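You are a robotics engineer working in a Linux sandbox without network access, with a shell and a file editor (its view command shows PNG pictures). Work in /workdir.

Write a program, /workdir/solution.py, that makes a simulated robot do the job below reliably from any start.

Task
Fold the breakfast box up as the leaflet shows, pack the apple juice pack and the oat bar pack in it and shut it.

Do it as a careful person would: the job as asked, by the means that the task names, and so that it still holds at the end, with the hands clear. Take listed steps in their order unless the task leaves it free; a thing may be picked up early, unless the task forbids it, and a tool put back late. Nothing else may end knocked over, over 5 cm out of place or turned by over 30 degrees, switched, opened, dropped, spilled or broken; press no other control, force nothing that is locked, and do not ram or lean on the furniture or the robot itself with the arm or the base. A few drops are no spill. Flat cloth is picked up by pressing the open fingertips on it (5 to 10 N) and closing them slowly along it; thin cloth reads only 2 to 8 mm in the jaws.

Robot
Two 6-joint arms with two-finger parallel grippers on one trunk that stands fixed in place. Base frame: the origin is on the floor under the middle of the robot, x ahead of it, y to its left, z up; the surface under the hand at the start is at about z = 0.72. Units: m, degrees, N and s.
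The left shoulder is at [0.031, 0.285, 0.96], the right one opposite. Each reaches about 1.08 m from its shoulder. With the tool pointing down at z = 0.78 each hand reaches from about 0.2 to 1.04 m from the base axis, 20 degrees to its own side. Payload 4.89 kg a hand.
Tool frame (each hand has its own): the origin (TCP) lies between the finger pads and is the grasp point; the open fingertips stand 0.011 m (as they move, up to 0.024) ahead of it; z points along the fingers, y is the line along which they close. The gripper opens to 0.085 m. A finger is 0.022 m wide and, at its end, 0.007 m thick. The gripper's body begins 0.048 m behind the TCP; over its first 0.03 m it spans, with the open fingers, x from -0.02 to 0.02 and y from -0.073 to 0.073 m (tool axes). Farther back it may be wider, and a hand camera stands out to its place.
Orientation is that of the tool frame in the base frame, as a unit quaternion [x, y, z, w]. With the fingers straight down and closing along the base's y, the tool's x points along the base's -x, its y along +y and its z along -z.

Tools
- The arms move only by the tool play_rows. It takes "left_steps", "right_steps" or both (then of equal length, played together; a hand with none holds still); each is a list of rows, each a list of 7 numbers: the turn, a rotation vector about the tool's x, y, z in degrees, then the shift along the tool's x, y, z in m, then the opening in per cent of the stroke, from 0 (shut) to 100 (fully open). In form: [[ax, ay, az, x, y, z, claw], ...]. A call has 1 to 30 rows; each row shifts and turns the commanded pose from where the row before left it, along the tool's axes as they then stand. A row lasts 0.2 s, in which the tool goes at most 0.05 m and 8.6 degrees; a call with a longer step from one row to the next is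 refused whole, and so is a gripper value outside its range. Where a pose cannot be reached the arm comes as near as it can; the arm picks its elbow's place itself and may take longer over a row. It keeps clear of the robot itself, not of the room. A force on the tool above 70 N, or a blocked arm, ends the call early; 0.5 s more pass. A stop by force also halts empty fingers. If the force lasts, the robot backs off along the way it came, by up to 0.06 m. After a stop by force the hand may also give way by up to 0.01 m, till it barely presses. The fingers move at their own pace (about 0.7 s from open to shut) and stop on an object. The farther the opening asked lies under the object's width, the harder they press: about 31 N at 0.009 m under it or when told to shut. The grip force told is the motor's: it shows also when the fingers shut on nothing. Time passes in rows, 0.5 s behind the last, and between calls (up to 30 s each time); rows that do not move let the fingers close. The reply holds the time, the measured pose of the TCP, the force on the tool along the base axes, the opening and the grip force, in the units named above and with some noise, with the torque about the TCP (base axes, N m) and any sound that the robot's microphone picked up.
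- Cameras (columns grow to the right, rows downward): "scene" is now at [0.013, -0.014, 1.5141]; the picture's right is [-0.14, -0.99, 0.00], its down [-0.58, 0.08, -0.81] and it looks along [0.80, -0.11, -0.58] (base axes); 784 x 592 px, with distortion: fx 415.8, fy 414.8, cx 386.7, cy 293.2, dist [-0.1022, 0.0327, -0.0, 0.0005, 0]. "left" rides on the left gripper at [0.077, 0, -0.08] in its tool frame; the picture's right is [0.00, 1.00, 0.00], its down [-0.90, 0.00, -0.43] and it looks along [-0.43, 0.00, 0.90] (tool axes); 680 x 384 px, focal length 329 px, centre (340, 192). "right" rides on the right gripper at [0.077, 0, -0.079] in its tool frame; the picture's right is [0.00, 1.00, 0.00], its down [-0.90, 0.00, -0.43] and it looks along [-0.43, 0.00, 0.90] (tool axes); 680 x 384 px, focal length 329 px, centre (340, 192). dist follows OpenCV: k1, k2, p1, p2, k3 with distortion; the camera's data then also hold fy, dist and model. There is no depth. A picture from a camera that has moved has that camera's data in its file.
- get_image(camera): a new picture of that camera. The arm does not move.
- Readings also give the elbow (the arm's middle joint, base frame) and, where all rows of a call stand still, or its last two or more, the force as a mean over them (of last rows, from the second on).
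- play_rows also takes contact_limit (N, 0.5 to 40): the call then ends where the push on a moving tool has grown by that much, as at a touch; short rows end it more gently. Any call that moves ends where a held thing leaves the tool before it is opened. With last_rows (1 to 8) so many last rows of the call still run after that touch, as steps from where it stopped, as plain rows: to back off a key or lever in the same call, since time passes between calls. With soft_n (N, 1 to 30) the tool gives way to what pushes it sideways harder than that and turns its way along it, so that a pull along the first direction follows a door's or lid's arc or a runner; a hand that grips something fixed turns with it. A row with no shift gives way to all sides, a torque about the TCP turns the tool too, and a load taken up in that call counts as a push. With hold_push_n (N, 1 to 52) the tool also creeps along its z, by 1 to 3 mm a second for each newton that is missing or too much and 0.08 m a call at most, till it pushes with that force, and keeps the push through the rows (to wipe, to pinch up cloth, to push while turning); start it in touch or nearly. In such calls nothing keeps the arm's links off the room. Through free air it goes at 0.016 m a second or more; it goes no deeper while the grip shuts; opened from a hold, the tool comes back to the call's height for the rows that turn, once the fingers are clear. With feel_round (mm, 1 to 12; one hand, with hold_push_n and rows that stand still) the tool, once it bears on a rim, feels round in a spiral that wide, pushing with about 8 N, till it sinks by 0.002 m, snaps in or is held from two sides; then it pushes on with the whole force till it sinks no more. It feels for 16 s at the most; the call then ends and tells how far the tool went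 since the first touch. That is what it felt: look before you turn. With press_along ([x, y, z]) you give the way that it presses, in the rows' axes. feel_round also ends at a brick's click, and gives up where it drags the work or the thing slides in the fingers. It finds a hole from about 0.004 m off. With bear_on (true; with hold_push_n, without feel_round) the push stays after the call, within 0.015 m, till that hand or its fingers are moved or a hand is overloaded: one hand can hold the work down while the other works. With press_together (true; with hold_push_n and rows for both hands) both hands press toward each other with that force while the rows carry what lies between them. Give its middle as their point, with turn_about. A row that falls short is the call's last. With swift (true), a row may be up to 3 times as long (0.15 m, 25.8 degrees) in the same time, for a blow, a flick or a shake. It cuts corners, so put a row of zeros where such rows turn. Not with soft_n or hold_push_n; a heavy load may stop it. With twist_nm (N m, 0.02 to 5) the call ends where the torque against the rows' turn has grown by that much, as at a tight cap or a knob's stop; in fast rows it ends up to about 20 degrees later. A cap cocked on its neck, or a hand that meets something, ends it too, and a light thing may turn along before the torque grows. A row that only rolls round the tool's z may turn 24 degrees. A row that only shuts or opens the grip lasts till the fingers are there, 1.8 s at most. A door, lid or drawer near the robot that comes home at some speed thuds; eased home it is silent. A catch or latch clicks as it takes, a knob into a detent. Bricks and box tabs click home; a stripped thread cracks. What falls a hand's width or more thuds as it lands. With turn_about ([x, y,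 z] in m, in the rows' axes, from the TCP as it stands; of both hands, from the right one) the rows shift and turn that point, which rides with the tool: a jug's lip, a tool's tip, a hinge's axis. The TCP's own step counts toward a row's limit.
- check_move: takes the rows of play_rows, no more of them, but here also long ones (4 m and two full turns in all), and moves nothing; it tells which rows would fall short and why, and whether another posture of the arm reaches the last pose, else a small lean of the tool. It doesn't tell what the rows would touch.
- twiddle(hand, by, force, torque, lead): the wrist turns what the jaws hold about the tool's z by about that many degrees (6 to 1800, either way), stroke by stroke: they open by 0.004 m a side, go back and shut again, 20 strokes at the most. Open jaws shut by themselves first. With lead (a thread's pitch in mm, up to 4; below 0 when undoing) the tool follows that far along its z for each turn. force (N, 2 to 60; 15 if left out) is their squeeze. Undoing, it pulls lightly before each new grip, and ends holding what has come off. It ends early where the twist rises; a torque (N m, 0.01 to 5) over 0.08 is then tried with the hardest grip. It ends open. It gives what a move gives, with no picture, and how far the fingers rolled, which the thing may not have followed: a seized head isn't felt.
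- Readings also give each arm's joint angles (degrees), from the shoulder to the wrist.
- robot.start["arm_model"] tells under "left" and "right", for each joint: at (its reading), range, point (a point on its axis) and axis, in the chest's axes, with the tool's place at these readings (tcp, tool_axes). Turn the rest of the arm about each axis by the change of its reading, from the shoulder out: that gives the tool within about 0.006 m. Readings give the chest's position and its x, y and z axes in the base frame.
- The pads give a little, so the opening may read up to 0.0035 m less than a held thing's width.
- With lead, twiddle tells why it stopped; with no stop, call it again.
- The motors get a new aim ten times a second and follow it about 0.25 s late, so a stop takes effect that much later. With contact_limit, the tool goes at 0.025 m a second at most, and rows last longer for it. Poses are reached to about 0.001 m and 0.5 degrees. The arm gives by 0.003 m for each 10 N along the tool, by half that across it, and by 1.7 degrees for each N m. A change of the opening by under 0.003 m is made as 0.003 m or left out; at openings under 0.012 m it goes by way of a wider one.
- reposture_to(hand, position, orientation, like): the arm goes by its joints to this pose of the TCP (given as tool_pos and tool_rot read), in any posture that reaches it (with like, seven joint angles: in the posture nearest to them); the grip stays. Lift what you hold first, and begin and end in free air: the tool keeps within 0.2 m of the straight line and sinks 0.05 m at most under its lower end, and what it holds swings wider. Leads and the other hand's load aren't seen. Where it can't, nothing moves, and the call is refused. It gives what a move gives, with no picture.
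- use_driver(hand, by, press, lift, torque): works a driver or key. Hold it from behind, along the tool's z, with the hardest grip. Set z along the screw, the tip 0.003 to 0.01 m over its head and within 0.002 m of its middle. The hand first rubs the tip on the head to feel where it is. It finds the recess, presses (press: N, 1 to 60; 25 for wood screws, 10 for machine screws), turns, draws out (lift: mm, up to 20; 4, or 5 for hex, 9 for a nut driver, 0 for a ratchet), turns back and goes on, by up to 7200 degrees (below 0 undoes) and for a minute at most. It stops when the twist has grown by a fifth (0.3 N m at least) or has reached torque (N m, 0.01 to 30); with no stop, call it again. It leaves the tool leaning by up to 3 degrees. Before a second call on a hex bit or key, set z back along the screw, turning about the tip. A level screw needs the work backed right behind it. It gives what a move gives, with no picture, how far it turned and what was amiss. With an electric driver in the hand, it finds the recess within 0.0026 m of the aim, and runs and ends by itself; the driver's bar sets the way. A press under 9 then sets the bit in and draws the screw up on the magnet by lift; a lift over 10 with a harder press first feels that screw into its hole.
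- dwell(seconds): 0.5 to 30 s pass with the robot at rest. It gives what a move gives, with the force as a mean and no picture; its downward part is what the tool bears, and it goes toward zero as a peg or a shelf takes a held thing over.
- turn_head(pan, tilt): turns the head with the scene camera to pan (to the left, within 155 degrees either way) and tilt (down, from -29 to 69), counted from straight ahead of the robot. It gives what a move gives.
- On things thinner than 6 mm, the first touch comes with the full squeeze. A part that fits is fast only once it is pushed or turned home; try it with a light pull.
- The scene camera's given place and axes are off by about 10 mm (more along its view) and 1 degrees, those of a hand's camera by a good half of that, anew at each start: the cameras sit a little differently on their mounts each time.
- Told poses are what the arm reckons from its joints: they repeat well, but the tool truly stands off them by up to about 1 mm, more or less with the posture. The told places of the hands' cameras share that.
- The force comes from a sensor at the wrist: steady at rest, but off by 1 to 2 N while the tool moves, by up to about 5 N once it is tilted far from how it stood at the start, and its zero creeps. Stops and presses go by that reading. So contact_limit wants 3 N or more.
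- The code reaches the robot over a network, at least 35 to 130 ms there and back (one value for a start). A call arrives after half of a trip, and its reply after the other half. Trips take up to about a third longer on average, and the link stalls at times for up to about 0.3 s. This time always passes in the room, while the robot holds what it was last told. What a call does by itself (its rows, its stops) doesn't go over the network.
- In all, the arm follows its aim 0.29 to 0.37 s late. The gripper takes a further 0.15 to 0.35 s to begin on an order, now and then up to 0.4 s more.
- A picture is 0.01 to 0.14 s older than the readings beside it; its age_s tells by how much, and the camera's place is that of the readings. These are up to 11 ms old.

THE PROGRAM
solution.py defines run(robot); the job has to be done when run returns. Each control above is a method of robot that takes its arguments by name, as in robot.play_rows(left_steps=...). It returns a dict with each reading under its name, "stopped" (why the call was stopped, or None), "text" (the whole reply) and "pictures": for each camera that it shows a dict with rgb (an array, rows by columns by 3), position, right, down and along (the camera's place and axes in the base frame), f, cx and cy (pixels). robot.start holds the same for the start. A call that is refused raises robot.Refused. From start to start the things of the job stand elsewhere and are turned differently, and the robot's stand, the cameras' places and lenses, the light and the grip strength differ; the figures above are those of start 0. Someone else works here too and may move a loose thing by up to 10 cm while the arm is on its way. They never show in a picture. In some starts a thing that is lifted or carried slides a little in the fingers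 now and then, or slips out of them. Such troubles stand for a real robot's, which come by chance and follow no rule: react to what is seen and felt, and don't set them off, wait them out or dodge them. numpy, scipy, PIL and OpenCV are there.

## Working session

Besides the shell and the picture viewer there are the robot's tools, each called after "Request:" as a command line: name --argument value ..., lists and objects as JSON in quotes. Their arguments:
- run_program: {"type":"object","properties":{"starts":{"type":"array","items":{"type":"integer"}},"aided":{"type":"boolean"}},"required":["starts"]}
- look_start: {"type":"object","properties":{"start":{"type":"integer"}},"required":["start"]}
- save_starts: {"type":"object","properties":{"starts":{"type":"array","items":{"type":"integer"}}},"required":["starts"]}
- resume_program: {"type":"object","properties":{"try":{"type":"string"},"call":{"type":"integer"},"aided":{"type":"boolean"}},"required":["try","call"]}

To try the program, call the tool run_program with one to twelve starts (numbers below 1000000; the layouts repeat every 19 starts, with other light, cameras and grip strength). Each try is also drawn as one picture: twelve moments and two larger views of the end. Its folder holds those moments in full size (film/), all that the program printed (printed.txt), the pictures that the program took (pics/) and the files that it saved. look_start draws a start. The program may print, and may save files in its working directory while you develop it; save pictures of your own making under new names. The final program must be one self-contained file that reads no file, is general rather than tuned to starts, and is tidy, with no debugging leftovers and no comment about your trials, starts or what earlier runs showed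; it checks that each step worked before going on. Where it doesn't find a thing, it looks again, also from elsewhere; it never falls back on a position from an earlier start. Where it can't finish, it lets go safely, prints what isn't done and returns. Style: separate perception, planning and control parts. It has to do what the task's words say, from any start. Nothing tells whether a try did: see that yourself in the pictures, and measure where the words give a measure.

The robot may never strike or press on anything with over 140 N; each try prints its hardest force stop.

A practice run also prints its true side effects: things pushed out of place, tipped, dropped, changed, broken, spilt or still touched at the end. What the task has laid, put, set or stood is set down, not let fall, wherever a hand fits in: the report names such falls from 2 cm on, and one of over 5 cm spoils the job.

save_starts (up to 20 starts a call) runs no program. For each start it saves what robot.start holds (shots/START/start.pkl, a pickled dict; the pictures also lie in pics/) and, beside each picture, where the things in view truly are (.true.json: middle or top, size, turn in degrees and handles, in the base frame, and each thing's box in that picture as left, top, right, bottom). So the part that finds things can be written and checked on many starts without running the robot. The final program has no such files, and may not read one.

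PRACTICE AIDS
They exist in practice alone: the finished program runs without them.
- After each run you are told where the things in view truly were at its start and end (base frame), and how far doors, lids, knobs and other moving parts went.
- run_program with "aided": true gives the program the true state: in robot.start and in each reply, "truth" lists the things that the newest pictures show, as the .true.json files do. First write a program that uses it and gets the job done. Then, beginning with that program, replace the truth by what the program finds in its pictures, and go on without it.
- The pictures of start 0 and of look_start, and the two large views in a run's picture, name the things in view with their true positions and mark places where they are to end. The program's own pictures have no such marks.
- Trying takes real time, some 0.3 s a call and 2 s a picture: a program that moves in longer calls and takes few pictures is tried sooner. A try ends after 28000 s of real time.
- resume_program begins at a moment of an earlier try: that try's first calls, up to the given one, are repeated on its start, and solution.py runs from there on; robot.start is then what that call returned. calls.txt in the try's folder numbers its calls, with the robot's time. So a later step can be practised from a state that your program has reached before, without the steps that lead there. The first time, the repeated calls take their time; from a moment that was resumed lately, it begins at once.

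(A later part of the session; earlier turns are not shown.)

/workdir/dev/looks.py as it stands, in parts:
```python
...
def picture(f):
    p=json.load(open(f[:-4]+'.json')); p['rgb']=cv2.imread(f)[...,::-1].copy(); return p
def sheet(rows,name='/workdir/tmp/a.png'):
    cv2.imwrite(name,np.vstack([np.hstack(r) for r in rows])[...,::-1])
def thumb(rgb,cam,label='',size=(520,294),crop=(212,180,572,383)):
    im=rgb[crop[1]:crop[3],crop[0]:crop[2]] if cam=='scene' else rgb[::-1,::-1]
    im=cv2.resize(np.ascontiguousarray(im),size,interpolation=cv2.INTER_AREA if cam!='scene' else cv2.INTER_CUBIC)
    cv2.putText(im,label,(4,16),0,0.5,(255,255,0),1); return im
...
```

```bash
cd /workdir && cat src/2_perception.py
```

```text
# ======================================================================================
# Perception
# ======================================================================================

CAMERAS = ('scene', 'left', 'right')
MOUNT_ERROR = np.repeat([0.012, 0.02, 0.007, 0.012, 0.007, 0.012], 3)   # m and rad, camera by camera
NEAR = 0.01
PLAN_CORNER = vec(0.2, -0.7)        # the table as seen from above: rows along x, columns along y
PLAN_PITCH = 0.004
PLAN_POINTS = np.dstack([*np.mgrid[:300, :350] * PLAN_PITCH + PLAN_CORNER[:, None, None],
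                         np.full((300, 350), TABLE_Z)])

Palette = namedtuple('Palette', 'gains card_warmth')


def warmth(rgb):
    """How much redder than blue a colour is, whatever its brightness."""
    return (rgb[..., 0] - rgb[..., 2]) / (rgb[..., 0] + 10)


class View:
    """A picture without distortion, white-balanced on the grey table."""

    def __init__(self, camera, picture, palette=None):
        self.mount_part = slice(6 * CAMERAS.index(camera), 6 * CAMERAS.index(camera) + 6)
        self.focal = vec(picture['f'], picture.get('fy', picture['f']))
        self.centre = vec(picture['cx'], picture['cy'])
        self.told_position = vec(*picture['position'])
        self.told_axes = np.array([picture['right'], picture['down'], picture['along']], float)
        self.mount(np.zeros(len(MOUNT_ERROR)))
        rgb = np.asarray(picture['rgb'], np.float32)
        if picture.get('dist') is not None:
            matrix = np.vstack([np.column_stack([np.diag(self.focal), self.centre]), (0, 0, 1)])
            rgb = cv2.undistort(rgb, matrix, vec(*picture['dist']))
        rgb = cv2.GaussianBlur(rgb, (0, 0), 0.7)
        self.palette = palette or self._learn_palette(rgb)
        self.rgb = rgb * self.palette.gains
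        self.hue, self.saturation, self.value = cv2.split(cv2.cvtColor(self.rgb, cv2.COLOR_RGB2HSV))
        self.tint = self.rgb[..., 0] - self.rgb[..., 2]
        self.card = (warmth(self.rgb) > 0.68 * self.palette.card_warmth) & (self.hue > 18) & (self.hue < 55)
        arm_like = (self.value < 75) | ((self.hue > 180) & (self.hue < 230) & (self.saturation > 0.25))
        self.evidence = np.where(self.card, 1, np.where(arm_like, -0.2, -1)).astype(np.float32)

    def _learn_palette(self, rgb):
        colours = self.sample(rgb, self.project(PLAN_POINTS[90:180, 75:275])).reshape(-1, 3)
        colours = colours[colours.min(axis=1) > 45]
        table = np.median(colours[warmth(colours) < np.percentile(warmth(colours), 15) + 0.08], axis=0)
        gains = (table.mean() / table).astype(np.float32)
        warm = warmth(colours * gains)
        return Palette(gains, np.median(warm[warm > 0.24]) if (warm > 0.24).mean() > 0.05 else 0.38)

    def mount(self, errors):
        """Takes out a shift and a turn of the camera on its mount, both in its own axes."""
        error = errors[self.mount_part]
        self.position = self.told_position + error[:3] @ self.told_axes
        self.axes = Rotation.from_rotvec(error[3:]).as_matrix().T @ self.told_axes

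    def to_camera(self, points):
        return (points - self.position) @ self.axes.T

    def project(self, points):
        """Pixels of points; those behind the camera fall outside the picture."""
        seen = self.to_camera(points)
        ahead = seen[..., 2:] > NEAR
        return np.where(ahead, seen[..., :2] / np.where(ahead, seen[..., 2:], 1) * self.focal + self.centre, -1e4)

    def on_level(self, pixels, height):
        """The points at a height over the table that pixels show."""
        rays = np.column_stack([(pixels - self.centre) / self.focal, np.ones(len(pixels))]) @ self.axes
        return self.position + rays * (TABLE_Z + height - self.position[2]) / np.minimum(rays[:, 2:], -0.01)

    def shows(self, pixels, margin=0):
        return np.all((pixels >= margin) & (pixels < vec(*self.card.shape[::-1]) - 1 - margin), axis=-1)

    @staticmethod
    def sample(image, pixels):
        """The image at a table of pixels, and zero outside it."""
        return cv2.remap(np.asarray(image, np.float32), np.clip(pixels, -9, 9999).astype(np.float32), None,
                         cv2.INTER_LINEAR)

    def silhouette(self, faces):
        """The pixels that convex faces cover."""
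        mask = np.zeros(self.card.shape, np.uint8)
        for face in faces:
            corners = self._ahead(self.to_camera(face))
            if len(corners):
                pixels = corners[:, :2] / corners[:, 2:] * self.focal + self.centre
                cv2.fillPoly(mask, [np.round(pixels * 16).astype(np.int32)], 1, shift=4)
        return mask

    @staticmethod
    def _ahead(corners):
        """The part of a face that lies ahead of the camera."""
        if corners[:, 2].min() > NEAR:
            return corners
        kept = []
        for one, other in zip(corners, np.roll(corners, -1, axis=0)):
            if one[2] > NEAR:
                kept.append(one)
            if (one[2] > NEAR) != (other[2] > NEAR):
                kept.append(one + (other - one) * (NEAR - one[2]) / (other[2] - one[2]))
        return np.array(kept)


# ---- The box: a coarse search by its area, then a fit of its outline

def sample_outlines(pitch=0.004):
    """Points along the edges of the flat panels, with the way along each edge and the panel's number."""
    points, ways, owners = [], [], []
    for number, panel in enumerate(NET.values()):
        for start, end in zip(panel.outline, np.roll(panel.outline, -1, axis=0)):
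            length = np.linalg.norm(end - start)
            for share in (np.arange(round(length / pitch)) + 0.5) / max(1, round(length / pitch)):
                points.append((*(start + share * (end - start)), 0))
                ways.append((*(end - start) / length, 0))
                owners.append(number)
    return np.array(points), np.array(ways), np.array(owners)


OUTLINE, OUTLINE_WAY, OUTLINE_OWNER = sample_outlines()
MOVES_WITH = {crease: np.isin(list(NET), carried_by(crease)) for crease in NET}


def agreement(box, views):
    """The area of card that the box would cover in the views, less the area of background (m^2)."""
    faces = box.faces()
    return sum(float((view.evidence * view.silhouette(faces)).sum())
               * (max(0.2, np.linalg.norm(box.frame.origin - view.position)) / view.focal[0]) ** 2
               for view in views)


def search_table(box, view, swings, distance):
    """The box at the place and turn, within the given bounds, that agree best with a view."""
    pixels = view.project(PLAN_POINTS)
    evidence = view.sample(view.evidence, pixels)
    found = []
    for swing in swings:
        turned = Frame(box.frame.x, box.frame.y, box.frame.yaw + swing)
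        shape = view.sample(view.silhouette(box.at(turned).faces()), pixels)
        shape = 2 * shape - cv2.dilate(shape, np.ones((7, 7)))
        left, top, width, height = cv2.boundingRect((shape != 0).astype(np.uint8))
        scores = cv2.matchTemplate(evidence, shape[top:top + height, left:left + width], cv2.TM_CCORR)
        dx, dy = (np.indices(scores.shape) - vec(top, left)[:, None, None]) * PLAN_PITCH
        best = np.argmax(np.where(np.hypot(dx, dy) <= distance, scores, -np.inf))
        found.append((scores.flat[best], turned.x + dx.flat[best], turned.y + dy.flat[best], turned.yaw))
    return box.at(Frame(*max(found)[1:]))


def search_crease(box, crease, views):
    """The box with a crease at the angle that agrees best with the views, or as it is if none shows."""
    def merit(angle):
        return agreement(box.folded({crease: angle}), views) - 4e-6 * abs(angle - box.angles[crease])

    return box.folded({crease: max((box.angles[crease], *range(-40, 111, 10)), key=merit)})


def card_edges(view, pixels, normals, reaches):
    """How far along each normal the card ends (pixels); NaN where it does not within reach."""
    steps = np.arange(-int(reaches.max()) - 4, int(reaches.max()) + 5)
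    lines = pixels[:, None] + normals[:, None] * steps[:, None]
    along = (normals[:, ::-1] * (-1, 1))[:, None]
    tint, one_side, other_side = (view.sample(view.tint, lines + along * shift) for shift in (0, -1, 1))
    card = view.sample(view.card, lines) > 0.5
    fall = tint[:, 1:-3] - tint[:, 3:-1]
    before, here, after = fall[:, :-2], fall[:, 1:-1], fall[:, 2:]
    ends = (card[:, :-6] & ~card[:, 6:] & view.shows(lines[:, 3:-3], 4) & (here > 4)
            & (here >= before) & (here > after) & (abs(one_side - other_side)[:, 3:-3] < 0.6 * here))
    offsets = steps[3:-3] + 0.5 * (after - before) / np.maximum(2 * here - before - after, 1e-6)
    offsets = np.where(ends & (abs(offsets) < reaches[:, None]), offsets, np.inf)
    nearest = offsets[np.arange(len(pixels)), abs(offsets).argmin(axis=1)]
    return np.where(np.isfinite(nearest), nearest, np.nan)


def outline_matches(box, view, reach):
    """Points of the box's silhouette, the ways out of it, how far the card ends from there, and their panels."""
    panels = list(box.panels().values())
    rotations = np.array([rotation for rotation, _ in panels])[OUTLINE_OWNER]
    points = np.einsum('nij,nj->ni', rotations, OUTLINE) + np.array([shift for _, shift in panels])[OUTLINE_OWNER]
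    facing = np.sign(np.sum(rotations[..., 2] * (view.position - points), axis=1, keepdims=True))
    points += facing * rotations[..., 2] * CARD / 2
    outward = facing * np.cross(np.einsum('nij,nj->ni', rotations, OUTLINE_WAY), view.position - points)
    outward /= np.linalg.norm(outward, axis=1, keepdims=True)
    pixels = view.project(points)
    normals = (outward @ view.axes.T)[:, :2]
    scale = view.focal[0] / np.maximum(view.to_camera(points)[:, 2], NEAR) / np.linalg.norm(normals, axis=1)
    normals /= np.linalg.norm(normals, axis=1, keepdims=True)
    beyond = pixels + normals * (2 + 0.002 * scale)[:, None]
    free = view.sample(view.silhouette(box.faces()), beyond[None])[0] == 0
    chosen = np.flatnonzero(free & view.shows(pixels, 2))
    gaps = np.full(len(points), np.nan)
    if len(chosen):
        gaps[chosen] = card_edges(view, pixels[chosen], normals[chosen],
                                  np.clip(reach * scale[chosen], 2, 80)) / scale[chosen]
    kept = np.isfinite(gaps)
    return points[kept], outward[kept], gaps[kept], scale[kept], OUTLINE_OWNER[kept]


def outline_equations(box, view, reach):
    """How the gaps between silhouette and card change with the box's place, its creases and the camera."""
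    points, outward, gaps, scale, owners = outline_matches(box, view, reach)
    panels = box.panels()

    def by_turn(axis, pivot):
        return np.cross(points - pivot, outward) @ axis

    columns = [outward[:, 0], outward[:, 1], by_turn(vec(0, 0, 1), box.frame.origin)]
    for crease in box.loose:
        rotation, shift = panels[crease]
        columns.append(by_turn(rotation @ NET[crease].axis, rotation @ NET[crease].pivot + shift)
                       * MOVES_WITH[crease][owners])
    by_camera = -np.hstack([outward @ view.axes.T, np.cross(points - view.position, outward) @ view.axes.T])
    noise = np.hypot(0.0005, 0.4 / scale)
    weights = (3 * noise) ** -2 / (1 + (gaps / np.maximum(noise, reach / 4)) ** 2)
    return np.column_stack(columns), by_camera, gaps, weights


REACHES = (0.024, 0.016, 0.01, 0.006, 0.004, 0.003, 0.003)     # how far an edge is sought, round by round
Mounts = namedtuple('Mounts', 'errors information')
Fit = namedtuple('Fit', 'box mounts support')


def fit_outline(start, views, mounts, reaches=REACHES):
    """Fits the box's place, its loose creases and the cameras' mounts to the card's edges."""
    count = 3 + len(start.loose)
    prior = np.zeros((count + len(MOUNT_ERROR),) * 2)
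    prior[:count, :count] = np.diag(vec(0.02, 0.02, 0.1, *[0.1] * len(start.loose)) ** -2)
    prior[count:, count:] = mounts.information
    change = np.zeros(len(prior))
    box = start
    for reach in reaches:
        information, pull, support = prior.copy(), -prior @ change, 0
        for view in views:
            view.mount(mounts.errors + change[count:])
            by_box, by_camera, gaps, weights = outline_equations(box, view, reach)
            slopes = np.zeros((len(gaps), len(prior)))
            slopes[:, :count], slopes[:, count:][:, view.mount_part] = by_box, by_camera
            information += slopes.T * weights @ slopes
            pull += slopes.T * weights @ gaps
            support += len(gaps)
        change += np.linalg.solve(information, pull)
        frame = Frame(*(vec(start.frame.x, start.frame.y, start.frame.yaw) + change[:3] * (1, 1, 180 / np.pi)))
        box = start.at(frame).folded({crease: start.angles[crease] + np.degrees(angle)
                                      for crease, angle in zip(start.loose, change[3:])})
    learnt = Mounts(mounts.errors + change[count:], np.linalg.inv(np.linalg.inv(information)[count:, count:]))
    return Fit(box, learnt, support)


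# ---- The table

EDGE_ROUNDING = 0.002


def table_edge(views):
    """The frame of the near edge: the longest straight line with bare table on its far side alone."""
    xs, ys = np.arange(0.25, 0.75, 0.001), np.arange(-0.4, 0.4, 0.003)
    points = np.dstack([*np.meshgrid(xs, ys, indexing='ij'), np.full((len(xs), len(ys)), TABLE_Z)])
    votes = np.zeros(points.shape[:2], np.float32)
    for view in views:
        pixels = view.project(points)
        shade = np.log(view.sample(view.value, pixels) + 20)
        grey = (view.sample(view.saturation, pixels) < 0.2) & (shade > np.log(100))
        step = abs(np.roll(shade, -2, axis=0) - np.roll(shade, 2, axis=0))
        usable = view.shows(pixels, 8) & np.roll(grey, -4, axis=0) & (view.sample(view.card, pixels) == 0)
        votes += np.where(usable, np.tanh(step / 0.3), 0)
    found = []
    for angle in np.arange(-8, 8.1, 0.25):
        slope = np.tan(np.radians(angle)) * 3
        sheared = cv2.warpAffine(votes, np.array([[1, 0, 0], [slope, 1, -slope * ys.searchsorted(0)]]),
                                 votes.shape[::-1], flags=cv2.INTER_LINEAR | cv2.WARP_INVERSE_MAP)
        lengths = np.convolve(sheared.sum(axis=1) * 0.003, np.ones(3) / 3, 'same')
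        found.append((lengths.max(), xs[lengths.argmax()], angle))
    length, x, angle = max(found)
    return Frame(x - EDGE_ROUNDING, 0, -90 - angle) if length > 0.1 else None


def table_clutter(view, edge, faces):
    """The points of the table's plan that show neither its bare top nor the given faces."""
    pixels = view.project(PLAN_POINTS)
    known = cv2.dilate(view.sample(view.silhouette(faces), pixels), np.ones((7, 7))) > 0
    shade = np.log(view.sample(view.value, pixels) + 20)
    smooth = cv2.morphologyEx(shade, cv2.MORPH_GRADIENT, np.ones((3, 3))) < 0.09
    inward = edge.to_local(PLAN_POINTS)[..., 1] > 0
    free = inward & (known | smooth & (view.sample(view.saturation, pixels) < 0.22))
    broad = cv2.morphologyEx(free.astype(np.uint8), cv2.MORPH_OPEN, np.ones((3, 3)))
    _, labels = cv2.connectedComponents(broad, connectivity=4)
    bare = np.isin(labels, labels[known & inward]) & free
    _, labels, stats, _ = cv2.connectedComponentsWithStats((~bare).astype(np.uint8))
    shadows = np.isin(labels, np.flatnonzero(stats[:, cv2.CC_STAT_AREA] < 60))
    return PLAN_POINTS[~bare & ~shadows & inward]


# ---- The packs: their coloured faces are fitted to blobs of their colour

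def build_print():
    """All faces of a pack, the coloured ones, and the cream bands beside its one cream side, on a cube."""
    def face(axis, way, y_range=(-1, 1)):
        corners = np.roll(np.array([(way, -1, -1), (way, 1, -1), (way, 1, 1), (way, -1, 1)], float)[::way], axis, 1)
        corners[:, 1] = np.clip(corners[:, 1], *y_range)
        return corners

    return (np.array([face(axis, way) for axis in range(3) for way in (1, -1)]),
            np.array([face(0, 1), face(0, -1), face(1, -1), face(2, 1, (-1, 0.68)), face(2, -1, (-1, 0.68))]),
            np.array([face(2, way, (0.68, 1)) for way in (1, -1)]))


PACK_FACES, COLOURED_FACES, CREAM_BANDS = build_print()


class Blob:
    """A patch of a pack's colour, as it falls on a level plane."""

    SIZE = 180
    PITCH = 0.001

    def __init__(self, view, mask, hidden, middle):
        self.eye, self.middle = view.position, middle
        offsets = (np.mgrid[:self.SIZE, :self.SIZE][::-1] - self.SIZE / 2) * self.PITCH
        pixels = view.project(middle + np.dstack([*offsets, np.zeros_like(offsets[0])]))
        value, saturation = view.sample(view.value, pixels), view.sample(view.saturation, pixels)
        self.mask = view.sample(mask, pixels) > 0.5
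        self.area = np.count_nonzero(self.mask)
        self.seen = self.mask | (value > 45) & (view.sample(hidden, pixels) == 0)
        distance = cv2.distanceTransform((~self.mask).astype(np.uint8), cv2.DIST_L2, 3) * self.PITCH
        ring = (distance > 0.006) & (distance < 0.03)
        around = ring & self.seen
        self.crowding = np.count_nonzero(around & (saturation > 0.22)) / (np.count_nonzero(ring) + 1)
        ground = np.median(value[around]) if around.any() else 255
        self.light = np.clip((value / ground - 1) / 0.25, 0, 1) * (saturation < 0.25)

    def cast(self, lying, faces):
        """Those of a pack's faces that the camera would see, on the plane."""
        faces = lying.to_base(faces)
        normals = np.cross(faces[:, 1] - faces[:, 0], faces[:, 2] - faces[:, 1])
        rays = faces[np.sum(normals * (self.eye - faces[:, 0]), axis=1) > 0] - self.eye
        points = self.eye + rays * (self.middle[2] - self.eye[2]) / rays[..., 2:] - self.middle
        image = np.zeros(self.mask.shape, np.uint8)
        for corners in points[..., :2] / self.PITCH + self.SIZE / 2:
            cv2.fillConvexPoly(image, np.round(corners * 16).astype(np.int32), 1, shift=4)
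        return image > 0

    def merit(self, lying):
        """The overlap of the coloured faces with the blob, with a little more for a light band."""
        image, band = self.cast(lying, COLOURED_FACES), self.cast(lying, CREAM_BANDS)
        shared, seen = np.count_nonzero(image & self.mask), np.count_nonzero(image & self.seen)
        overlap = shared / (0.6 * seen + 0.4 * np.count_nonzero(image) + self.area - shared + 1)
        return overlap + 0.12 * self.light[band].sum() / (np.count_nonzero(band) + 50) - 0.6 * self.crowding

    def centred(self, lying):
        """The pack shifted so that it covers the middle of the blob."""
        def middle(image):
            moments = cv2.moments(image.astype(np.uint8), True)
            return vec(moments['m10'], moments['m01']) / max(moments['m00'], 1) * self.PITCH

        shift = middle(self.mask) - middle(self.cast(lying, COLOURED_FACES))
        return lying.at(Frame(*(lying.frame.origin[:2] + shift), lying.frame.yaw))

    def climb(self, lying):
        """The merit of the best place nearby, and the pack at that place."""
        best = self.merit(lying)
        for step in (0.004, 0.002, 0.001):
            improved = True
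            while improved:
                improved = False
                for x, y, swing in np.vstack([np.eye(3), -np.eye(3)]) * (step, step, step * 1200):
                    moved = lying.frame.moved(x, y)
                    nudged = lying.at(Frame(moved.x, moved.y, moved.yaw + swing))
                    merit = self.merit(nudged)
                    if merit > best:
                        best, lying, improved = merit, nudged, True
        return best, lying


def pack_blobs(view, pack, box):
    """The blobs of a pack's colour and size over the table, with the lettering filled in."""
    metre = view.focal[0] / (1.2 * (view.position[2] - TABLE_Z - pack.height))
    kernel = np.ones((2 * int(0.003 * metre) + 1,) * 2)
    hidden = cv2.dilate(view.silhouette(box.faces()), kernel)
    orange = ((view.rgb[..., 1] < 0.56 * view.rgb[..., 0]) | (view.saturation > 0.74)) & (view.value > 80)
    card = (hidden > 0) & (view.hue < 60) & ~orange
    mask = ((view.hue > pack.hues[0]) & (view.hue < pack.hues[1]) & (view.saturation > pack.saturation)
            & (view.value > 40) & ~card).astype(np.uint8)
    _, labels, stats, middles = cv2.connectedComponentsWithStats(cv2.morphologyEx(mask, cv2.MORPH_CLOSE, kernel))
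    for label, middle in enumerate(view.on_level(middles[1:], pack.height), 1):
        if stats[label, cv2.CC_STAT_AREA] > 60 and 0.3 < middle[0] < 1.1 and abs(middle[1]) < 0.6:
            own = (labels == label) & (mask > 0)
            if np.percentile(view.saturation[own], 95) > 2.2 * pack.saturation:
                hull = cv2.convexHull(cv2.findNonZero(own.astype(np.uint8)))
                blob = Blob(view, cv2.fillConvexPoly(np.zeros_like(mask), hull, 1), hidden, middle)
                if 0.3 < blob.area * Blob.PITCH ** 2 / (pack.length * pack.width) < 2.5:
                    yield blob


def fit_pack(view, pack, box):
    """How well a pack fits in a view at best, and how it lies then."""
    found = [(0.0, None)]
    for blob in pack_blobs(view, pack, box):
        for roll in (0, 90, -90):
            guesses = [blob.centred(Lying(pack, Frame(*blob.middle[:2], yaw), roll)) for yaw in range(0, 360, 15)]
            for half in (guesses[:12], guesses[12:]):
                merit, lying = blob.climb(max(half, key=blob.merit))
                found.append((merit - (0.12 if roll else 0), lying))
    return max(found, key=lambda item: item[0])


def lettering(view, lying):
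    """The part of a view that shows the print on a pack's top, and its corner in the picture."""
    top = lying.frame.to_base(vec((-1, -1, 0), (1, -1, 0), (1, 1, 0), (-1, 1, 0))
                              * (0.36 * lying.pack.length, 0.4 * lying.width, 0) + (0, 0, lying.height))
    pixels = np.clip(view.project(top), 0, vec(*view.card.shape[::-1]) - 1)
    (left, up), (right, down) = pixels.min(axis=0).astype(int), pixels.max(axis=0).astype(int) + 1
    return print_contrast(view)[up:down, left:right], vec(left, up)


def print_contrast(view):
    blue = np.log(view.rgb[..., 2] + 30)
    return cv2.GaussianBlur(blue, (0, 0), 1.5) - cv2.GaussianBlur(blue, (0, 0), 9)


def likeness(view, patch, corner):
    """How well a patch of an earlier view shows again near the same corner, from 0 to 1."""
    scores = cv2.matchTemplate(print_contrast(view), patch, cv2.TM_CCOEFF_NORMED)
    left, up = corner.astype(int)
    return scores[max(0, up - 70):up + 71, max(0, left - 15):left + 16].max()


class Eyes:
    """Takes the pictures and keeps what has been learnt about the cameras."""

    def __init__(self, robot):
        self.robot = robot
        self.mounts = Mounts(np.zeros(len(MOUNT_ERROR)), np.diag(MOUNT_ERROR ** -2))
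        self.palettes = {}
        self.survey = []
        self.held_print = None

    def view(self, camera):
        view = View(camera, self.robot.get_image(camera=camera)['pictures'][camera], self.palettes.get(camera))
        view.mount(self.mounts.errors)
        self.palettes[camera] = view.palette
        return view

    def find_blank(self):
        for pan in (0, -20, 20):
            self.robot.turn_head(pan=pan, tilt=55)
            self.palettes.clear()
            view = self.view('scene')
            guess = search_table(Box(Frame(0.7, 0, 0)), view, range(-180, 180, 4), 0.45)
            fit = fit_outline(guess, [view], self.mounts)
            if fit.support > 200:
                return fit.box
        raise Trouble('the flat blank is not to be seen')

    def calibrate(self, blank):
        """Learns how the cameras sit on their mounts, from all views of the blank since it last moved."""
        views = [self.view(camera) for camera in CAMERAS]
        fit = self._track(blank, views, (0.04, 0.03, *REACHES))
        distance, swing = blank.frame.offset_to(fit.box.frame)
        self.survey = views + (self.survey if distance < 0.012 and abs(swing) < 1.5 else [])
        fit = fit_outline(fit.box, self.survey, Mounts(fit.mounts.errors, np.diag(MOUNT_ERROR ** -2)), REACHES[1:])
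        self.mounts = fit.mounts
        return fit.box

    def find_edge(self):
        return table_edge([self.view(hand) for hand in HANDS])

    def find_clutter(self, edge, box, packs):
        faces = box.faces() + [face for lying in packs for face in lying.to_base(PACK_FACES)]
        return cKDTree(table_clutter(self.view('scene'), edge, faces))

    def locate(self, expected, unsure=()):
        """The box as it is now, or None; the unsure creases may stand anywhere."""
        views = [self.view(camera) for camera in CAMERAS]
        fit = self._track(expected, views)
        box = fit.box
        for crease in unsure:
            box = search_crease(box, crease, views)
        if box.angles != fit.box.angles:
            fit = fit_outline(box, views, self.mounts)
        return fit.box if fit.support > 40 else None

    def _track(self, expected, views, reaches=REACHES):
        fits = [fit_outline(expected, views, self.mounts, reaches)]
        elsewhere = search_table(expected, views[0], range(-36, 37, 6), 0.14)
        distance, swing = fits[0].box.frame.offset_to(elsewhere.frame)
        if distance > 0.008 or abs(swing) > 5:
            fits.append(fit_outline(elsewhere, views, self.mounts, reaches))
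        return max(fits, key=lambda fit: agreement(fit.box, views))

    def find_pack(self, pack, box, cameras):
        """How a pack lies, or None."""
        merit, lying = max((fit_pack(self.view(camera), pack, box) for camera in cameras), key=lambda fit: fit[0])
        return lying if merit > 0.74 else None

    def memorise(self, hand, lying):
        """Notes how the pack between the fingers looks."""
        self.held_print = lettering(self.view(hand), lying)

    def sees_held(self, hand):
        return likeness(self.view(hand), *self.held_print) > 0.62
```

```bash
cd /workdir && ls runs/081_start4088/pics | grep png | tail -40 | tr '\n' ' '; echo; sed -n 340,424p runs/081_start4088/calls.txt | cut -c1-100 | tr '\n' ';'; echo; cat dev/looks.py; cat dev/dbg.py; cat dev/build.sh; cat dev/resume.py
```

```text
323_right.png 330_scene.png 331_left.png 332_right.png 334_scene.png 336_right.png 338_right.png 340_right.png 342_right.png 378_right.png 381_right.png 382_scene.png 383_left.png 384_right.png 386_scene.png 387_left.png 388_right.png 389_right.png 396_right.png 399_scene.png 400_left.png 401_right.png 408_scene.png 409_left.png 410_right.png 411_right.png 420_scene.png 423_left.png 424_right.png 426_left.png 427_right.png 429_left.png 430_right.png 438_scene.png 441_left.png 442_right.png 444_left.png 445_right.png 447_left.png 448_right.png 
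340 501.0 s play_rows;341 503.1 s play_rows;342 504.0 s play_rows;343 505.1 s dwell;344 506.2 s dwell;345 507.3 s dwell;346 508.4 s dwell;347 508.6 s get_image;348 509.7 s play_rows;349 510.8 s play_rows;350 510.9 s get_image;351 511.1 s get_image;352 511.3 s get_image;353 511.4 s get_image;354 517.0 s play_rows;355 517.1 s get_image;356 517.3 s get_image;357 517.4 s get_image;358 517.8 s get_image;359 518.8 s play_rows;360 520.0 s play_rows;361 522.8 s play_rows;362 524.5 s play_rows;363 526.0 s play_rows;364 527.5 s play_rows;365 527.6 s get_image;366 532.0 s play_rows;367 534.9 s play_rows;368 535.0 s get_image;369 535.2 s get_image;370 535.4 s get_image;371 536.9 s play_rows;372 539.2 s play_rows;373 542.9 s play_rows;374 543.9 s play_rows;375 545.0 s play_rows;376 546.1 s play_rows;377 546.2 s get_image;378 546.4 s get_image;379 546.5 s get_image;380 546.9 s get_image;381 550.8 s play_rows;382 551.7 s play_rows;383 553.2 s play_rows;384 555.1 s play_rows;385 556.0 s play_rows;386 557.5 s play_rows;387 559.4 s play_rows;388 561.1 s play_rows;389 561.3 s get_image;390 562.7 s play_rows;391 564.4 s play_rows;392 564.5 s get_image;393 564.8 s get_image;394 567.4 s play_rows;395 567.6 s get_image;396 567.7 s get_image;397 570.1 s play_rows;398 570.2 s get_image;399 570.5 s get_image;400 571.8 s play_rows;401 573.3 s play_rows;402 575.2 s play_rows;403 576.1 s play_rows;404 577.7 s play_rows;405 579.6 s play_rows;406 582.3 s play_rows;407 582.4 s get_image;408 583.8 s play_rows;409 585.4 s play_rows;410 585.5 s get_image;411 585.9 s get_image;412 588.5 s play_rows;413 588.6 s get_image;414 588.7 s get_image;415 591.1 s play_rows;416 591.2 s get_image;417 591.5 s get_image;418 592.8 s play_rows;419 594.4 s play_rows;420 596.3 s play_rows;421 597.2 s play_rows;422 598.7 s play_rows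;423 600.6 s play_rows;424 603.3 s play_rows;
import json,glob,os,numpy as np,cv2
def load(run):
    r=f'/workdir/runs/{run}'
    L=json.load(open(r+'/looks.json'))
    fs=sorted(f for f in glob.glob(r+'/pics/*.png') if not os.path.basename(f).startswith('000'))
    k=0
    for l in L:
        l['files']={}
        for c in l['cams']:
            assert c in os.path.basename(fs[k]),(c,fs[k]); l['files'][c]=fs[k]; k+=1
    return L
def picture(f):
    p=json.load(open(f[:-4]+'.json')); p['rgb']=cv2.imread(f)[...,::-1].copy(); return p
def sheet(rows,name='/workdir/tmp/a.png'):
    cv2.imwrite(name,np.vstack([np.hstack(r) for r in rows])[...,::-1])
def thumb(rgb,cam,label='',size=(520,294),crop=(212,180,572,383)):
    im=rgb[crop[1]:crop[3],crop[0]:crop[2]] if cam=='scene' else rgb[::-1,::-1]
    im=cv2.resize(np.ascontiguousarray(im),size,interpolation=cv2.INTER_AREA if cam!='scene' else cv2.INTER_CUBIC)
    cv2.putText(im,label,(4,16),0,0.5,(255,255,0),1); return im
if __name__=='__main__':
    import sys
    L=load(sys.argv[1])
    T=[thumb(picture(L[i]['files'][c])['rgb'],c,f"{i} {c} {L[i]['caller'][1]}") for i in eval(sys.argv[2]) for c in ('left','scene','right') if c in L[i]['files']]
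    T+=[T[0]*0]*(-len(T)%3); sheet([T[i:i+3] for i in range(0,len(T),3)])
import sys,pickle; sys.path.insert(0,'/workdir/dev')
from looks import *
exec(''.join(open(f'/workdir/src/{n}.py').read() for n in ('1_geometry','2_perception')))
def states(run):
    S=[]; f=open(f'/workdir/runs/{run}/states.pkl','rb')
    while True:
        try: S.append(pickle.load(f))
        except EOFError: return S
def setup(run,i,cam=None):
    L=load(run); l=L[i]; s=min(states(run),key=lambda s:abs(s['t']-l['t'])); cam=cam or l['cams'][0]
    v=View(cam,picture(l['files'][cam]),Palette(*s['palettes'][cam])); v.mount(s['mounts'][0]); b=l['prior']
    return v,Box(Frame(*b[:3]),b[3],b[4]),l
if __name__=='__main__':
    v,box,l=setup('072_start307',49)
    for b in pack_blobs(v,BAR,box): print(b.middle,b.area,b.crowding)
    print(fit_pack(v,BAR,box))
    hidden=v.silhouette(box.faces())
    card=(hidden>0)&(v.hue<60)&((v.rgb[...,1]>0.54*v.rgb[...,0])|(v.value<80))
    m=(v.hue>10)&(v.hue<42)&(v.saturation>.3)&(v.value>40)&~card
    g=np.clip((v.rgb[...,1]/(v.rgb[...,0]+1)-0.3)*500,0,255)
    cv2.imwrite('/workdir/tmp/a.png',np.hstack([m*255,g]).astype(np.uint8))
#!/bin/bash
# build.sh oracle|logged|final
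cd /workdir
case $1 in
 oracle) cat src/1_geometry.py src/3_planning.py src/4_control.py src/5_job.py dev/oracle.py dev/logging_tail.py $2 > solution.py;;
 logged) cat src/[1-5]_*.py dev/spy.py dev/logging_tail.py $2 > solution.py;;
 final) cat src/[1-5]_*.py > solution.py;;
esac
python3 -m py_compile solution.py
"""resume.py RUN TIME < code : builds solution.py that restores the job at the play_rows/dwell call ending at TIME; prints the call number."""
import sys,pickle,base64,subprocess,textwrap
run,t=sys.argv[1],float(sys.argv[2]); S=[]
f=open(f'/workdir/runs/{run}/states.pkl','rb')
while True:
    try: S.append(pickle.load(f))
    except EOFError: break
s=min(S,key=lambda s:abs(s['t']-t))
calls=[l.split() for l in open(f'/workdir/runs/{run}/calls.txt')]
c=min((c for c in calls if c[3] in('play_rows','dwell')),key=lambda c:abs(float(c[1])-s['t']))
code=sys.stdin.read(); pre,_,code=code.rpartition('#---\n')
open('/workdir/tmp/x.py','w').write(f"\n{pre}\ndef run(robot):\n    job=restore(robot,{base64.b64encode(pickle.dumps(s))!r})\n"+textwrap.indent(code,'    '))
subprocess.run(['bash','/workdir/dev/build.sh','logged','/workdir/tmp/x.py']); print('call',*c,s['t'])
```

```bash
cd /workdir/dev && python3 - <<'E'
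from looks import *
r='/workdir/runs/081_start4088/pics/'
fs=['396_right','399_scene','401_right','411_right','420_scene','424_right','423_left','427_right','430_right']
T=[thumb(picture(r+f+'.png')['rgb'],f.split('_')[1],f) for f in fs]
sheet([T[i:i+3] for i in range(0,9,3)])
E
cat /workdir/src/3_planning.py | sed -n '/def lies_in/,/^def lid_pinch/p' | head -120; grep -n "INTO_BOX_VIEW\|OVER_BOX\|BAR_PLACE\|BEFORE_BAR" /workdir/src/3_planning.py
```

```text
def lies_in(lying, box):
    return bool(np.all(abs(box.frame.to_local(footprint(lying))[:, :2]) < (0.092, 0.064)))


def front_of(lying, box):
    return box.frame.to_local(footprint(lying))[:, 1].min()


def juice_place(bar, box):
    """On the floor before the bar, or on the bar if that has not come to the back wall."""
    if front_of(bar, box) > JUICE_PLACE.point[1] + JUICE.width / 2 - 0.002:
        return JUICE_PLACE
    x, y, _ = box.frame.to_local(bar.frame.origin)
    return Place((np.clip(x, -0.03, 0.03), np.clip(y, -0.012, 0.012), CARD + bar.height), 0)


def way_into_box(grip, box, lean):
    """From where the pack lay, round the raised lid, to over its place in the box."""
    side = SIDE[grip.hand]
    start = box.frame.to_local(grip.frame.origin)
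    yaw = 90 - side * 90
    way = []
    if start[1] > -0.01:
        way += [grip.carrying((side * 0.26, start[1], 0.05), grip.frame.yaw - box.frame.yaw),
                grip.carrying((side * 0.25, -0.02, 0.09), yaw)]
    return way + [grip.carrying((side * 0.15, -0.02, 0.095), yaw), grip.carrying(OVER_BOX, yaw, lean)]


def bar_pusher(y, height):
    return at_tip((0, y, height), ACROSS)


# ---- Lid

def on_lid(lid, pose):
    """Takes a pose from the frame of the upright lid, with its origin in the hinge, to the box's."""
    return Pose(LID_HINGE + rx(lid) @ pose.position, rx(lid) @ pose.rotation, pose.opening)


def lid_pinch(side, lid, opening, back=0.0):
421:BAR_PLACE = Place((0, 0, CARD), 0)
423:OVER_BOX = (0, -0.015, 0.095)
424:INTO_BOX_VIEW = at_tip((0, -0.02, 0.11), ACROSS, STROKE)
425:BEFORE_BAR = -0.035                                         # Y of the fingers that push the bar
486:    return way + [grip.carrying((side * 0.15, -0.02, 0.095), yaw), grip.carrying(OVER_BOX, yaw, lean)]
```

View /workdir/tmp/a.png

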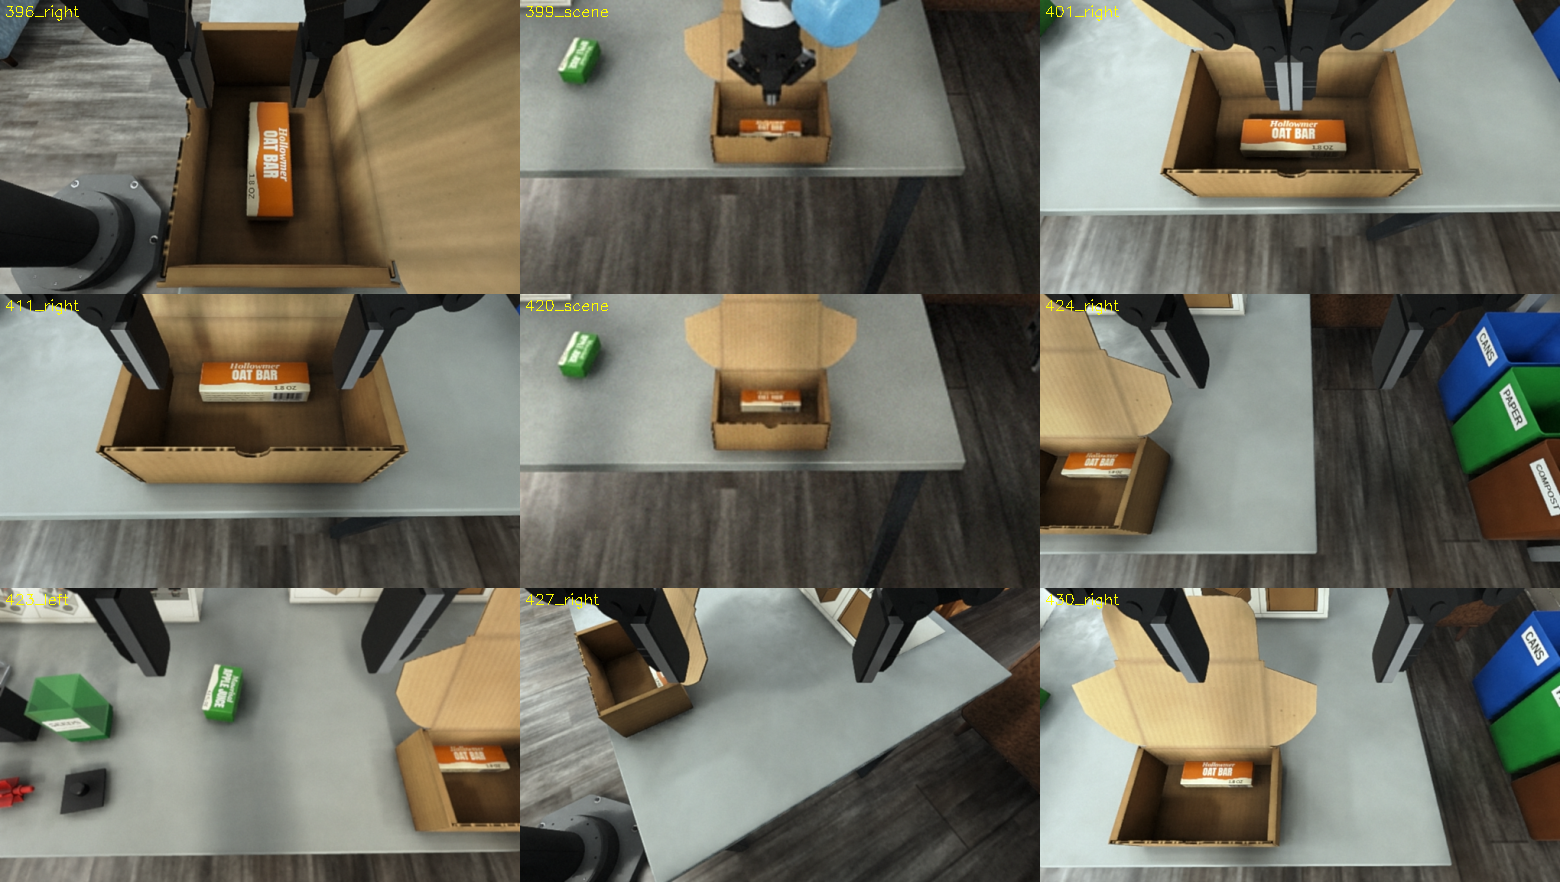

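```bash
cd /workdir && cat src/1_geometry.py | sed -n 60,207p; sed -n 405,470p src/3_planning.py; cat dev/spy.py; cat dev/ev_all_packs.py
```

```text
    return (angle + period / 2) % period - period / 2


def turn(axis, angle):
    return cv2.Rodrigues(vec(*axis) * np.radians(angle))[0]


def rx(angle):
    return turn((1, 0, 0), angle)


def ry(angle):
    return turn((0, 1, 0), angle)


def rz(angle):
    return turn((0, 0, 1), angle)


class Frame:
    """An upright frame on the table top.

    For the box, X runs to its right, Y to its lid, and the origin is the middle of its floor.
    For a pack, X runs along its length.  For the table's edge, X runs along it and Y inward.
    """

    def __init__(self, x, y, yaw):
        self.x, self.y, self.yaw = float(x), float(y), float(yaw)
        self.origin = vec(x, y, TABLE_Z)
        self.rotation = rz(yaw)

    def to_base(self, points):
        return np.asarray(points, float) @ self.rotation.T + self.origin

    def to_local(self, points):
        return (np.asarray(points, float) - self.origin) @ self.rotation

    def place(self, pose):
        return Pose(self.to_base(pose.position), self.rotation @ pose.rotation, pose.opening)

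    def take_in(self, pose):
        return Pose(self.to_local(pose.position), self.rotation.T @ pose.rotation, pose.opening)

    def moved(self, x, y):
        return Frame(*self.to_base((x, y, 0))[:2], self.yaw)

    def offset_to(self, other):
        """Distance and turn from this frame to another."""
        return np.hypot(other.x - self.x, other.y - self.y), wrap(other.yaw - self.yaw)

    def towards(self, other, share):
        return Frame(self.x + (other.x - self.x) * share, self.y + (other.y - self.y) * share,
                     self.yaw + wrap(other.yaw - self.yaw) * share)


def build_net():
    """The panels of the flat blank, in the box's frame."""
    def oblong(x0, x1, y0, y1):
        return [(x0, y0), (x1, y0), (x1, y1), (x0, y1)]

    def panel(parent, pivot, axis, outline, flip=(1, 1)):
        outline = np.array(outline, float) * flip / 1000
        return Panel(parent, vec(*pivot, 0) / 1000, vec(*axis, 0),
                     outline if flip[0] * flip[1] > 0 else outline[::-1])

    ear = [(90, 62), (140, 62), (144, 65.5), (144, 109.5), (119, 123.3), (90, 125.3)]
    wing = [(82, 130), (92, 131.5), (102, 135), (112, 142), (122, 152), (133, 167), (142.5, 181),
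            (142.5, 214), (82, 235)]
    flap = [(-78, 242.5), (78, 242.5), (78, 290), (66, 304), (-66, 304), (-78, 290)]
    inner = [(169.1, -56.5), (235, -53), (235, 53), (169.1, 56.5)]
    net = {'floor': panel(None, (0, 0), (0, 0), oblong(-93.2, 93.2, -59, 59)),
           'front wall': panel('floor', (0, -59), (-1, 0), oblong(-90, 90, -127.3, -59)),
           'back wall': panel('floor', (0, 59), (1, 0), oblong(-90, 90, 59, 128)),
           'lid': panel('back wall', (0, 128), (1, 0), oblong(-82, 82, 128, 242.5)),
           'flap': panel('lid', (0, 242.5), (1, 0), flap)}
    for side, name in HAND.items():
        def add(part, parent, hinge_x, outline, end=1):
            net[f'{name} {part}'] = panel(parent, (side * hinge_x, 0), (0, -side), outline, (side, end))

        add('front ear', 'front wall', 89.9, ear, -1)
        add('back ear', 'back wall', 89.9, ear)
        add('outer wall', 'floor', 93.2, oblong(93.2, 162.3, -60.2, 60.2))
        add('wall top', f'{name} outer wall', 162.3, oblong(162.3, 169.1, -57, 57))
        add('inner wall', f'{name} wall top', 169.1, inner)
        add('wing', 'lid', 82, wing)
    return net


NET = build_net()


def panel_frames(angles):
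    """For each panel the rotation and shift that take its flat mid-plane to its folded place."""
    frames = {'floor': (np.eye(3), vec(0, 0, CARD / 2))}
    for name, panel in NET.items():
        if panel.parent:
            rotation, shift = frames[panel.parent]
            fold = turn(panel.axis, angles.get(name, 0))
            frames[name] = (rotation @ fold, shift + rotation @ (panel.pivot - fold @ panel.pivot))
    return frames


def carried_by(crease):
    """The panels that move when a crease is folded."""
    return [crease] + [name for child, panel in NET.items() if panel.parent == crease
                       for name in carried_by(child)]


class Box:
    """What is known of the box: where it stands, how far each crease is folded, and which can swing."""

    def __init__(self, frame, angles=None, loose=()):
        self.frame = frame
        self.angles = {**dict.fromkeys(NET, 0.0), **(angles or {})}
        self.loose = tuple(name for name in NET if name in loose)

    def at(self, frame):
        return Box(frame, self.angles, self.loose)

    def folded(self, angles):
        return Box(self.frame, {**self.angles, **angles}, (*self.loose, *angles))

    def locked(self, creases):
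        return Box(self.frame, {**self.angles, **dict.fromkeys(creases, 90.0)}, set(self.loose) - set(creases))

    def panels(self):
        """For each panel the rotation and shift that take its flat mid-plane to the base frame."""
        return {name: (self.frame.rotation @ rotation, self.frame.to_base(shift))
                for name, (rotation, shift) in panel_frames(self.angles).items()}

    def faces(self):
        return [NET[name].outline @ rotation.T[:2] + shift for name, (rotation, shift) in self.panels().items()]


class Lying:
    """A pack at a place, flat or rolled on to one of its narrow sides."""

    def __init__(self, pack, frame, roll=0):
        self.pack, self.frame, self.roll = pack, frame, roll
        self.width, self.height = (pack.height, pack.width) if roll else (pack.width, pack.height)

    def at(self, frame):
        return Lying(self.pack, frame, self.roll)

    def to_base(self, points):
        """Takes points of a cube from -1 to 1 to the pack."""
        half = vec(self.pack.length, self.pack.width, self.pack.height) / 2
        return self.frame.to_base(points * half @ rx(self.roll).T + (0, 0, self.height / 2))
def side_wall_closing(side):
    return [astride_side_wall(side, width, height) for width, height in
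            ((0.029, 0.0225), (0.025, 0.023), (0.021, 0.0235), (0.017, 0.0245), (0.0135, 0.0255))]


def side_wall_pinch(side, height, opening):
    return astride_side_wall(side, DOUBLE_WALL, height)._replace(opening=opening)


# ---- Packs

SQUEEZES = np.arange(-0.0016, 0.003, 0.0005)                # how far under a pack's width the fingers go
LEAST_SQUEEZE = 0.0007                                      # a lighter grip lets the pack swing

Place = namedtuple('Place', 'point lean')                   # of a pack's underside, and of the hand toward -Y

BAR_PLACE = Place((0, 0, CARD), 0)
JUICE_PLACE = Place((0, -0.016, CARD), -7)
OVER_BOX = (0, -0.015, 0.095)
INTO_BOX_VIEW = at_tip((0, -0.02, 0.11), ACROSS, STROKE)
BEFORE_BAR = -0.035                                         # Y of the fingers that push the bar


class Grip:
    """How a hand takes a pack by its long sides."""

    def __init__(self, hand, lying):
        self.hand, self.lying = hand, lying
        easiest = 180 + SIDE[hand] * 45
        self.frame = Frame(lying.frame.x, lying.frame.y, easiest + wrap(lying.frame.yaw - easiest, 180))
        outward = self.frame.origin[:2] - SHOULDER_AXIS[hand]
        distance = np.linalg.norm(outward)
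        lean = turn((outward[1] / distance, -outward[0] / distance, 0),
                    np.degrees(max(0, distance - EASY_REACH) / WRIST_LENGTH))
        self.rotation = self.frame.rotation.T @ lean @ self.frame.rotation @ lengthwise(1)
        self.wide, self.loose, self.shut = lying.width + vec(0.026, 0.005, -0.001)
        depth = min(0.013, lying.height - 0.006)
        self.middle = vec(0, 0, tip_ahead(self.shut) + lying.height / 2 - depth)

    def pose(self, height, opening):
        """At a height over the place where the pack lies (base frame)."""
        return self.frame.place(at_tip((0, 0, self.lying.height / 2 + height), self.rotation, opening,
                                       self.middle))

    def sunk(self, pose):
        """Straight below a pose, with the pack on the table (base frame)."""
        return shifted(pose, vec(0, 0, self.pose(0, 0).position[2] - pose.position[2]))

    def carrying(self, point, yaw=0.0, lean=0.0):
        """The pose that holds the pack level, with the middle of its underside at a point."""
        pitch = heading((self.rotation[0, 0], -self.rotation[2, 0]))
        rotation = rx(lean) @ rz(yaw) @ ry(pitch) @ lengthwise(1)
        lift = self.lying.height / 2 + self.lying.width / 2 * abs(unit(lean)[1])
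        return at_tip(vec(*point) + (0, 0, lift), rotation, self.shut, self.middle)


def lies_in(lying, box):
    return bool(np.all(abs(box.frame.to_local(footprint(lying))[:, :2]) < (0.092, 0.064)))


def front_of(lying, box):
    return box.frame.to_local(footprint(lying))[:, 1].min()


def juice_place(bar, box):
    """On the floor before the bar, or on the bar if that has not come to the back wall."""


# ---------------- DEV ONLY: logs what the eyes find (beside the truth, when aided)
import json, sys
def _name(n): return n.replace('breakfast box ','').replace('lid wing','wing').replace('tuck flap','flap')
LOOKS=[]; CUR=[]
_ab=lambda k:''.join(w[0] for w in k.split())
def _dump(b): return [b.frame.x,b.frame.y,b.frame.yaw,b.angles,list(b.loose)]
class _Spy:
    def __init__(s,r): s.r=r
    def turn_head(s,**k): return s.r.turn_head(**k)
    def get_image(s,camera):
        r=s.r.get_image(camera=camera); rec=CUR[-1]; rec['cams'].append(camera); q=LAST[0] if LAST else s.r.start; rec['t']=q['t']
        rec['hands']={h:[q[h+'_tool_pos'],q[h+'_tool_rot'],q[h+'_width']] for h in HANDS}
        t=r.get('truth') or []; t=t if isinstance(t,list) else t['things']
        rec['truth'].update({_name(x['name']):x for x in t}); return r
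_e0=Eyes.__init__
Eyes.__init__=lambda s,r:_e0(s,_Spy(r))
def _wrap(name):
    f0=getattr(Eyes,name)
    def f(s,*a):
        rec=dict(kind=name,cams=[],truth={},caller=[sys._getframe(i).f_code.co_name for i in (1,2,3)]); CUR[:]=[rec]; LOOKS.append(rec)
        for x in a:
            if isinstance(x,Box): rec['prior']=_dump(x)
            if isinstance(x,Pack): rec['pack']=x.name
        if name=='locate': rec['unsure']=list(a[1])
        out=None
        try: out=f0(s,*a); return out
        finally:
            T=rec['truth']; msg=str(out)
            if isinstance(out,Box):
                rec['box']=_dump(out); fr=out.frame; b=T.get('breakfast box')
                msg=f'{fr.x:.4f} {fr.y:.4f} {fr.yaw:.1f} '+(f"err {(fr.x-b['centre'][0])*1e3:.1f} {(fr.y-b['centre'][1])*1e3:.1f} {wrap(fr.yaw-b['yaw']):.1f} " if b else '')
                msg+=' '.join(f"{_ab(k)}={out.angles[k]:.0f}"+(f"/{T[k]['now']:.0f}" if k in T else '') for k in out.loose)
            elif isinstance(out,Lying):
                fr=out.frame; b=T.get(out.pack.name); rec['lying']=[fr.x,fr.y,fr.yaw,out.roll]
                msg=f"{out.pack.name[:3]} {rec['cams']} {fr.x:.4f} {fr.y:.4f} {fr.yaw:.1f} roll {out.roll}"+(f" err {(fr.x-b['centre'][0])*1e3:.1f} {(fr.y-b['centre'][1])*1e3:.1f} {wrap(fr.yaw-b['yaw'],180):.1f}" if b else '')
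            elif isinstance(out,Frame): msg=f'{out.x:.4f} {out.yaw:.2f}'
            elif isinstance(out,cKDTree): msg=str(out.n)
            print(f"{rec.get('t',0):.0f} #{len(LOOKS)-1}",name,rec['caller'][1],msg,file=LOG,flush=True); json.dump(LOOKS,open('looks.json','w'),default=lambda o:o.tolist())
    setattr(Eyes,name,f)
for _n in ('find_blank','calibrate','find_edge','find_clutter','locate','find_pack','memorise','sees_held'): _wrap(_n)
"""Re-runs the pack finder on all logged looks with truth."""
import sys; sys.path.insert(0,'/workdir/dev')
from dbg import *
runs=sorted(os.path.basename(os.path.dirname(f)) for f in glob.glob('/workdir/runs/'+sys.argv[1]+'/states.pkl'))
res=[]
for r in runs:
    try: L=load(r); S=states(r)
    except Exception as e: continue
    if not S: continue
    for i,l in enumerate(L):
        if l['kind']!='find_pack' or l.get('pack')!=BAR.name or 'prior' not in l: continue
        t=l['truth'].get(BAR.name); b=l['prior']
        if not t: continue
        s=min(S,key=lambda s:abs(s['t']-l['t'])); box=Box(Frame(*b[:3]),b[3],b[4]); fits=[]
        for cam in l['cams']:
            v=View(cam,picture(l['files'][cam]),Palette(*s['palettes'][cam])); v.mount(s['mounts'][0]); fits.append(fit_pack(v,BAR,box))
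        q,ly=max(fits,key=lambda f:f[0]); inb=np.hypot(t['centre'][0]-b[0],t['centre'][1]-b[1])<0.06
        e=np.hypot(ly.frame.x-t['centre'][0],ly.frame.y-t['centre'][1])*1e3 if ly else 99
        res.append((q,e))
        if inb or q<0.82 or e>7: print(r,i,l['cams'],'IN' if inb else '',round(q,2),round(e,1),ly and ly.roll)
print(len(res),np.percentile([q for q,e in res],[0,5,50]).round(2))
```

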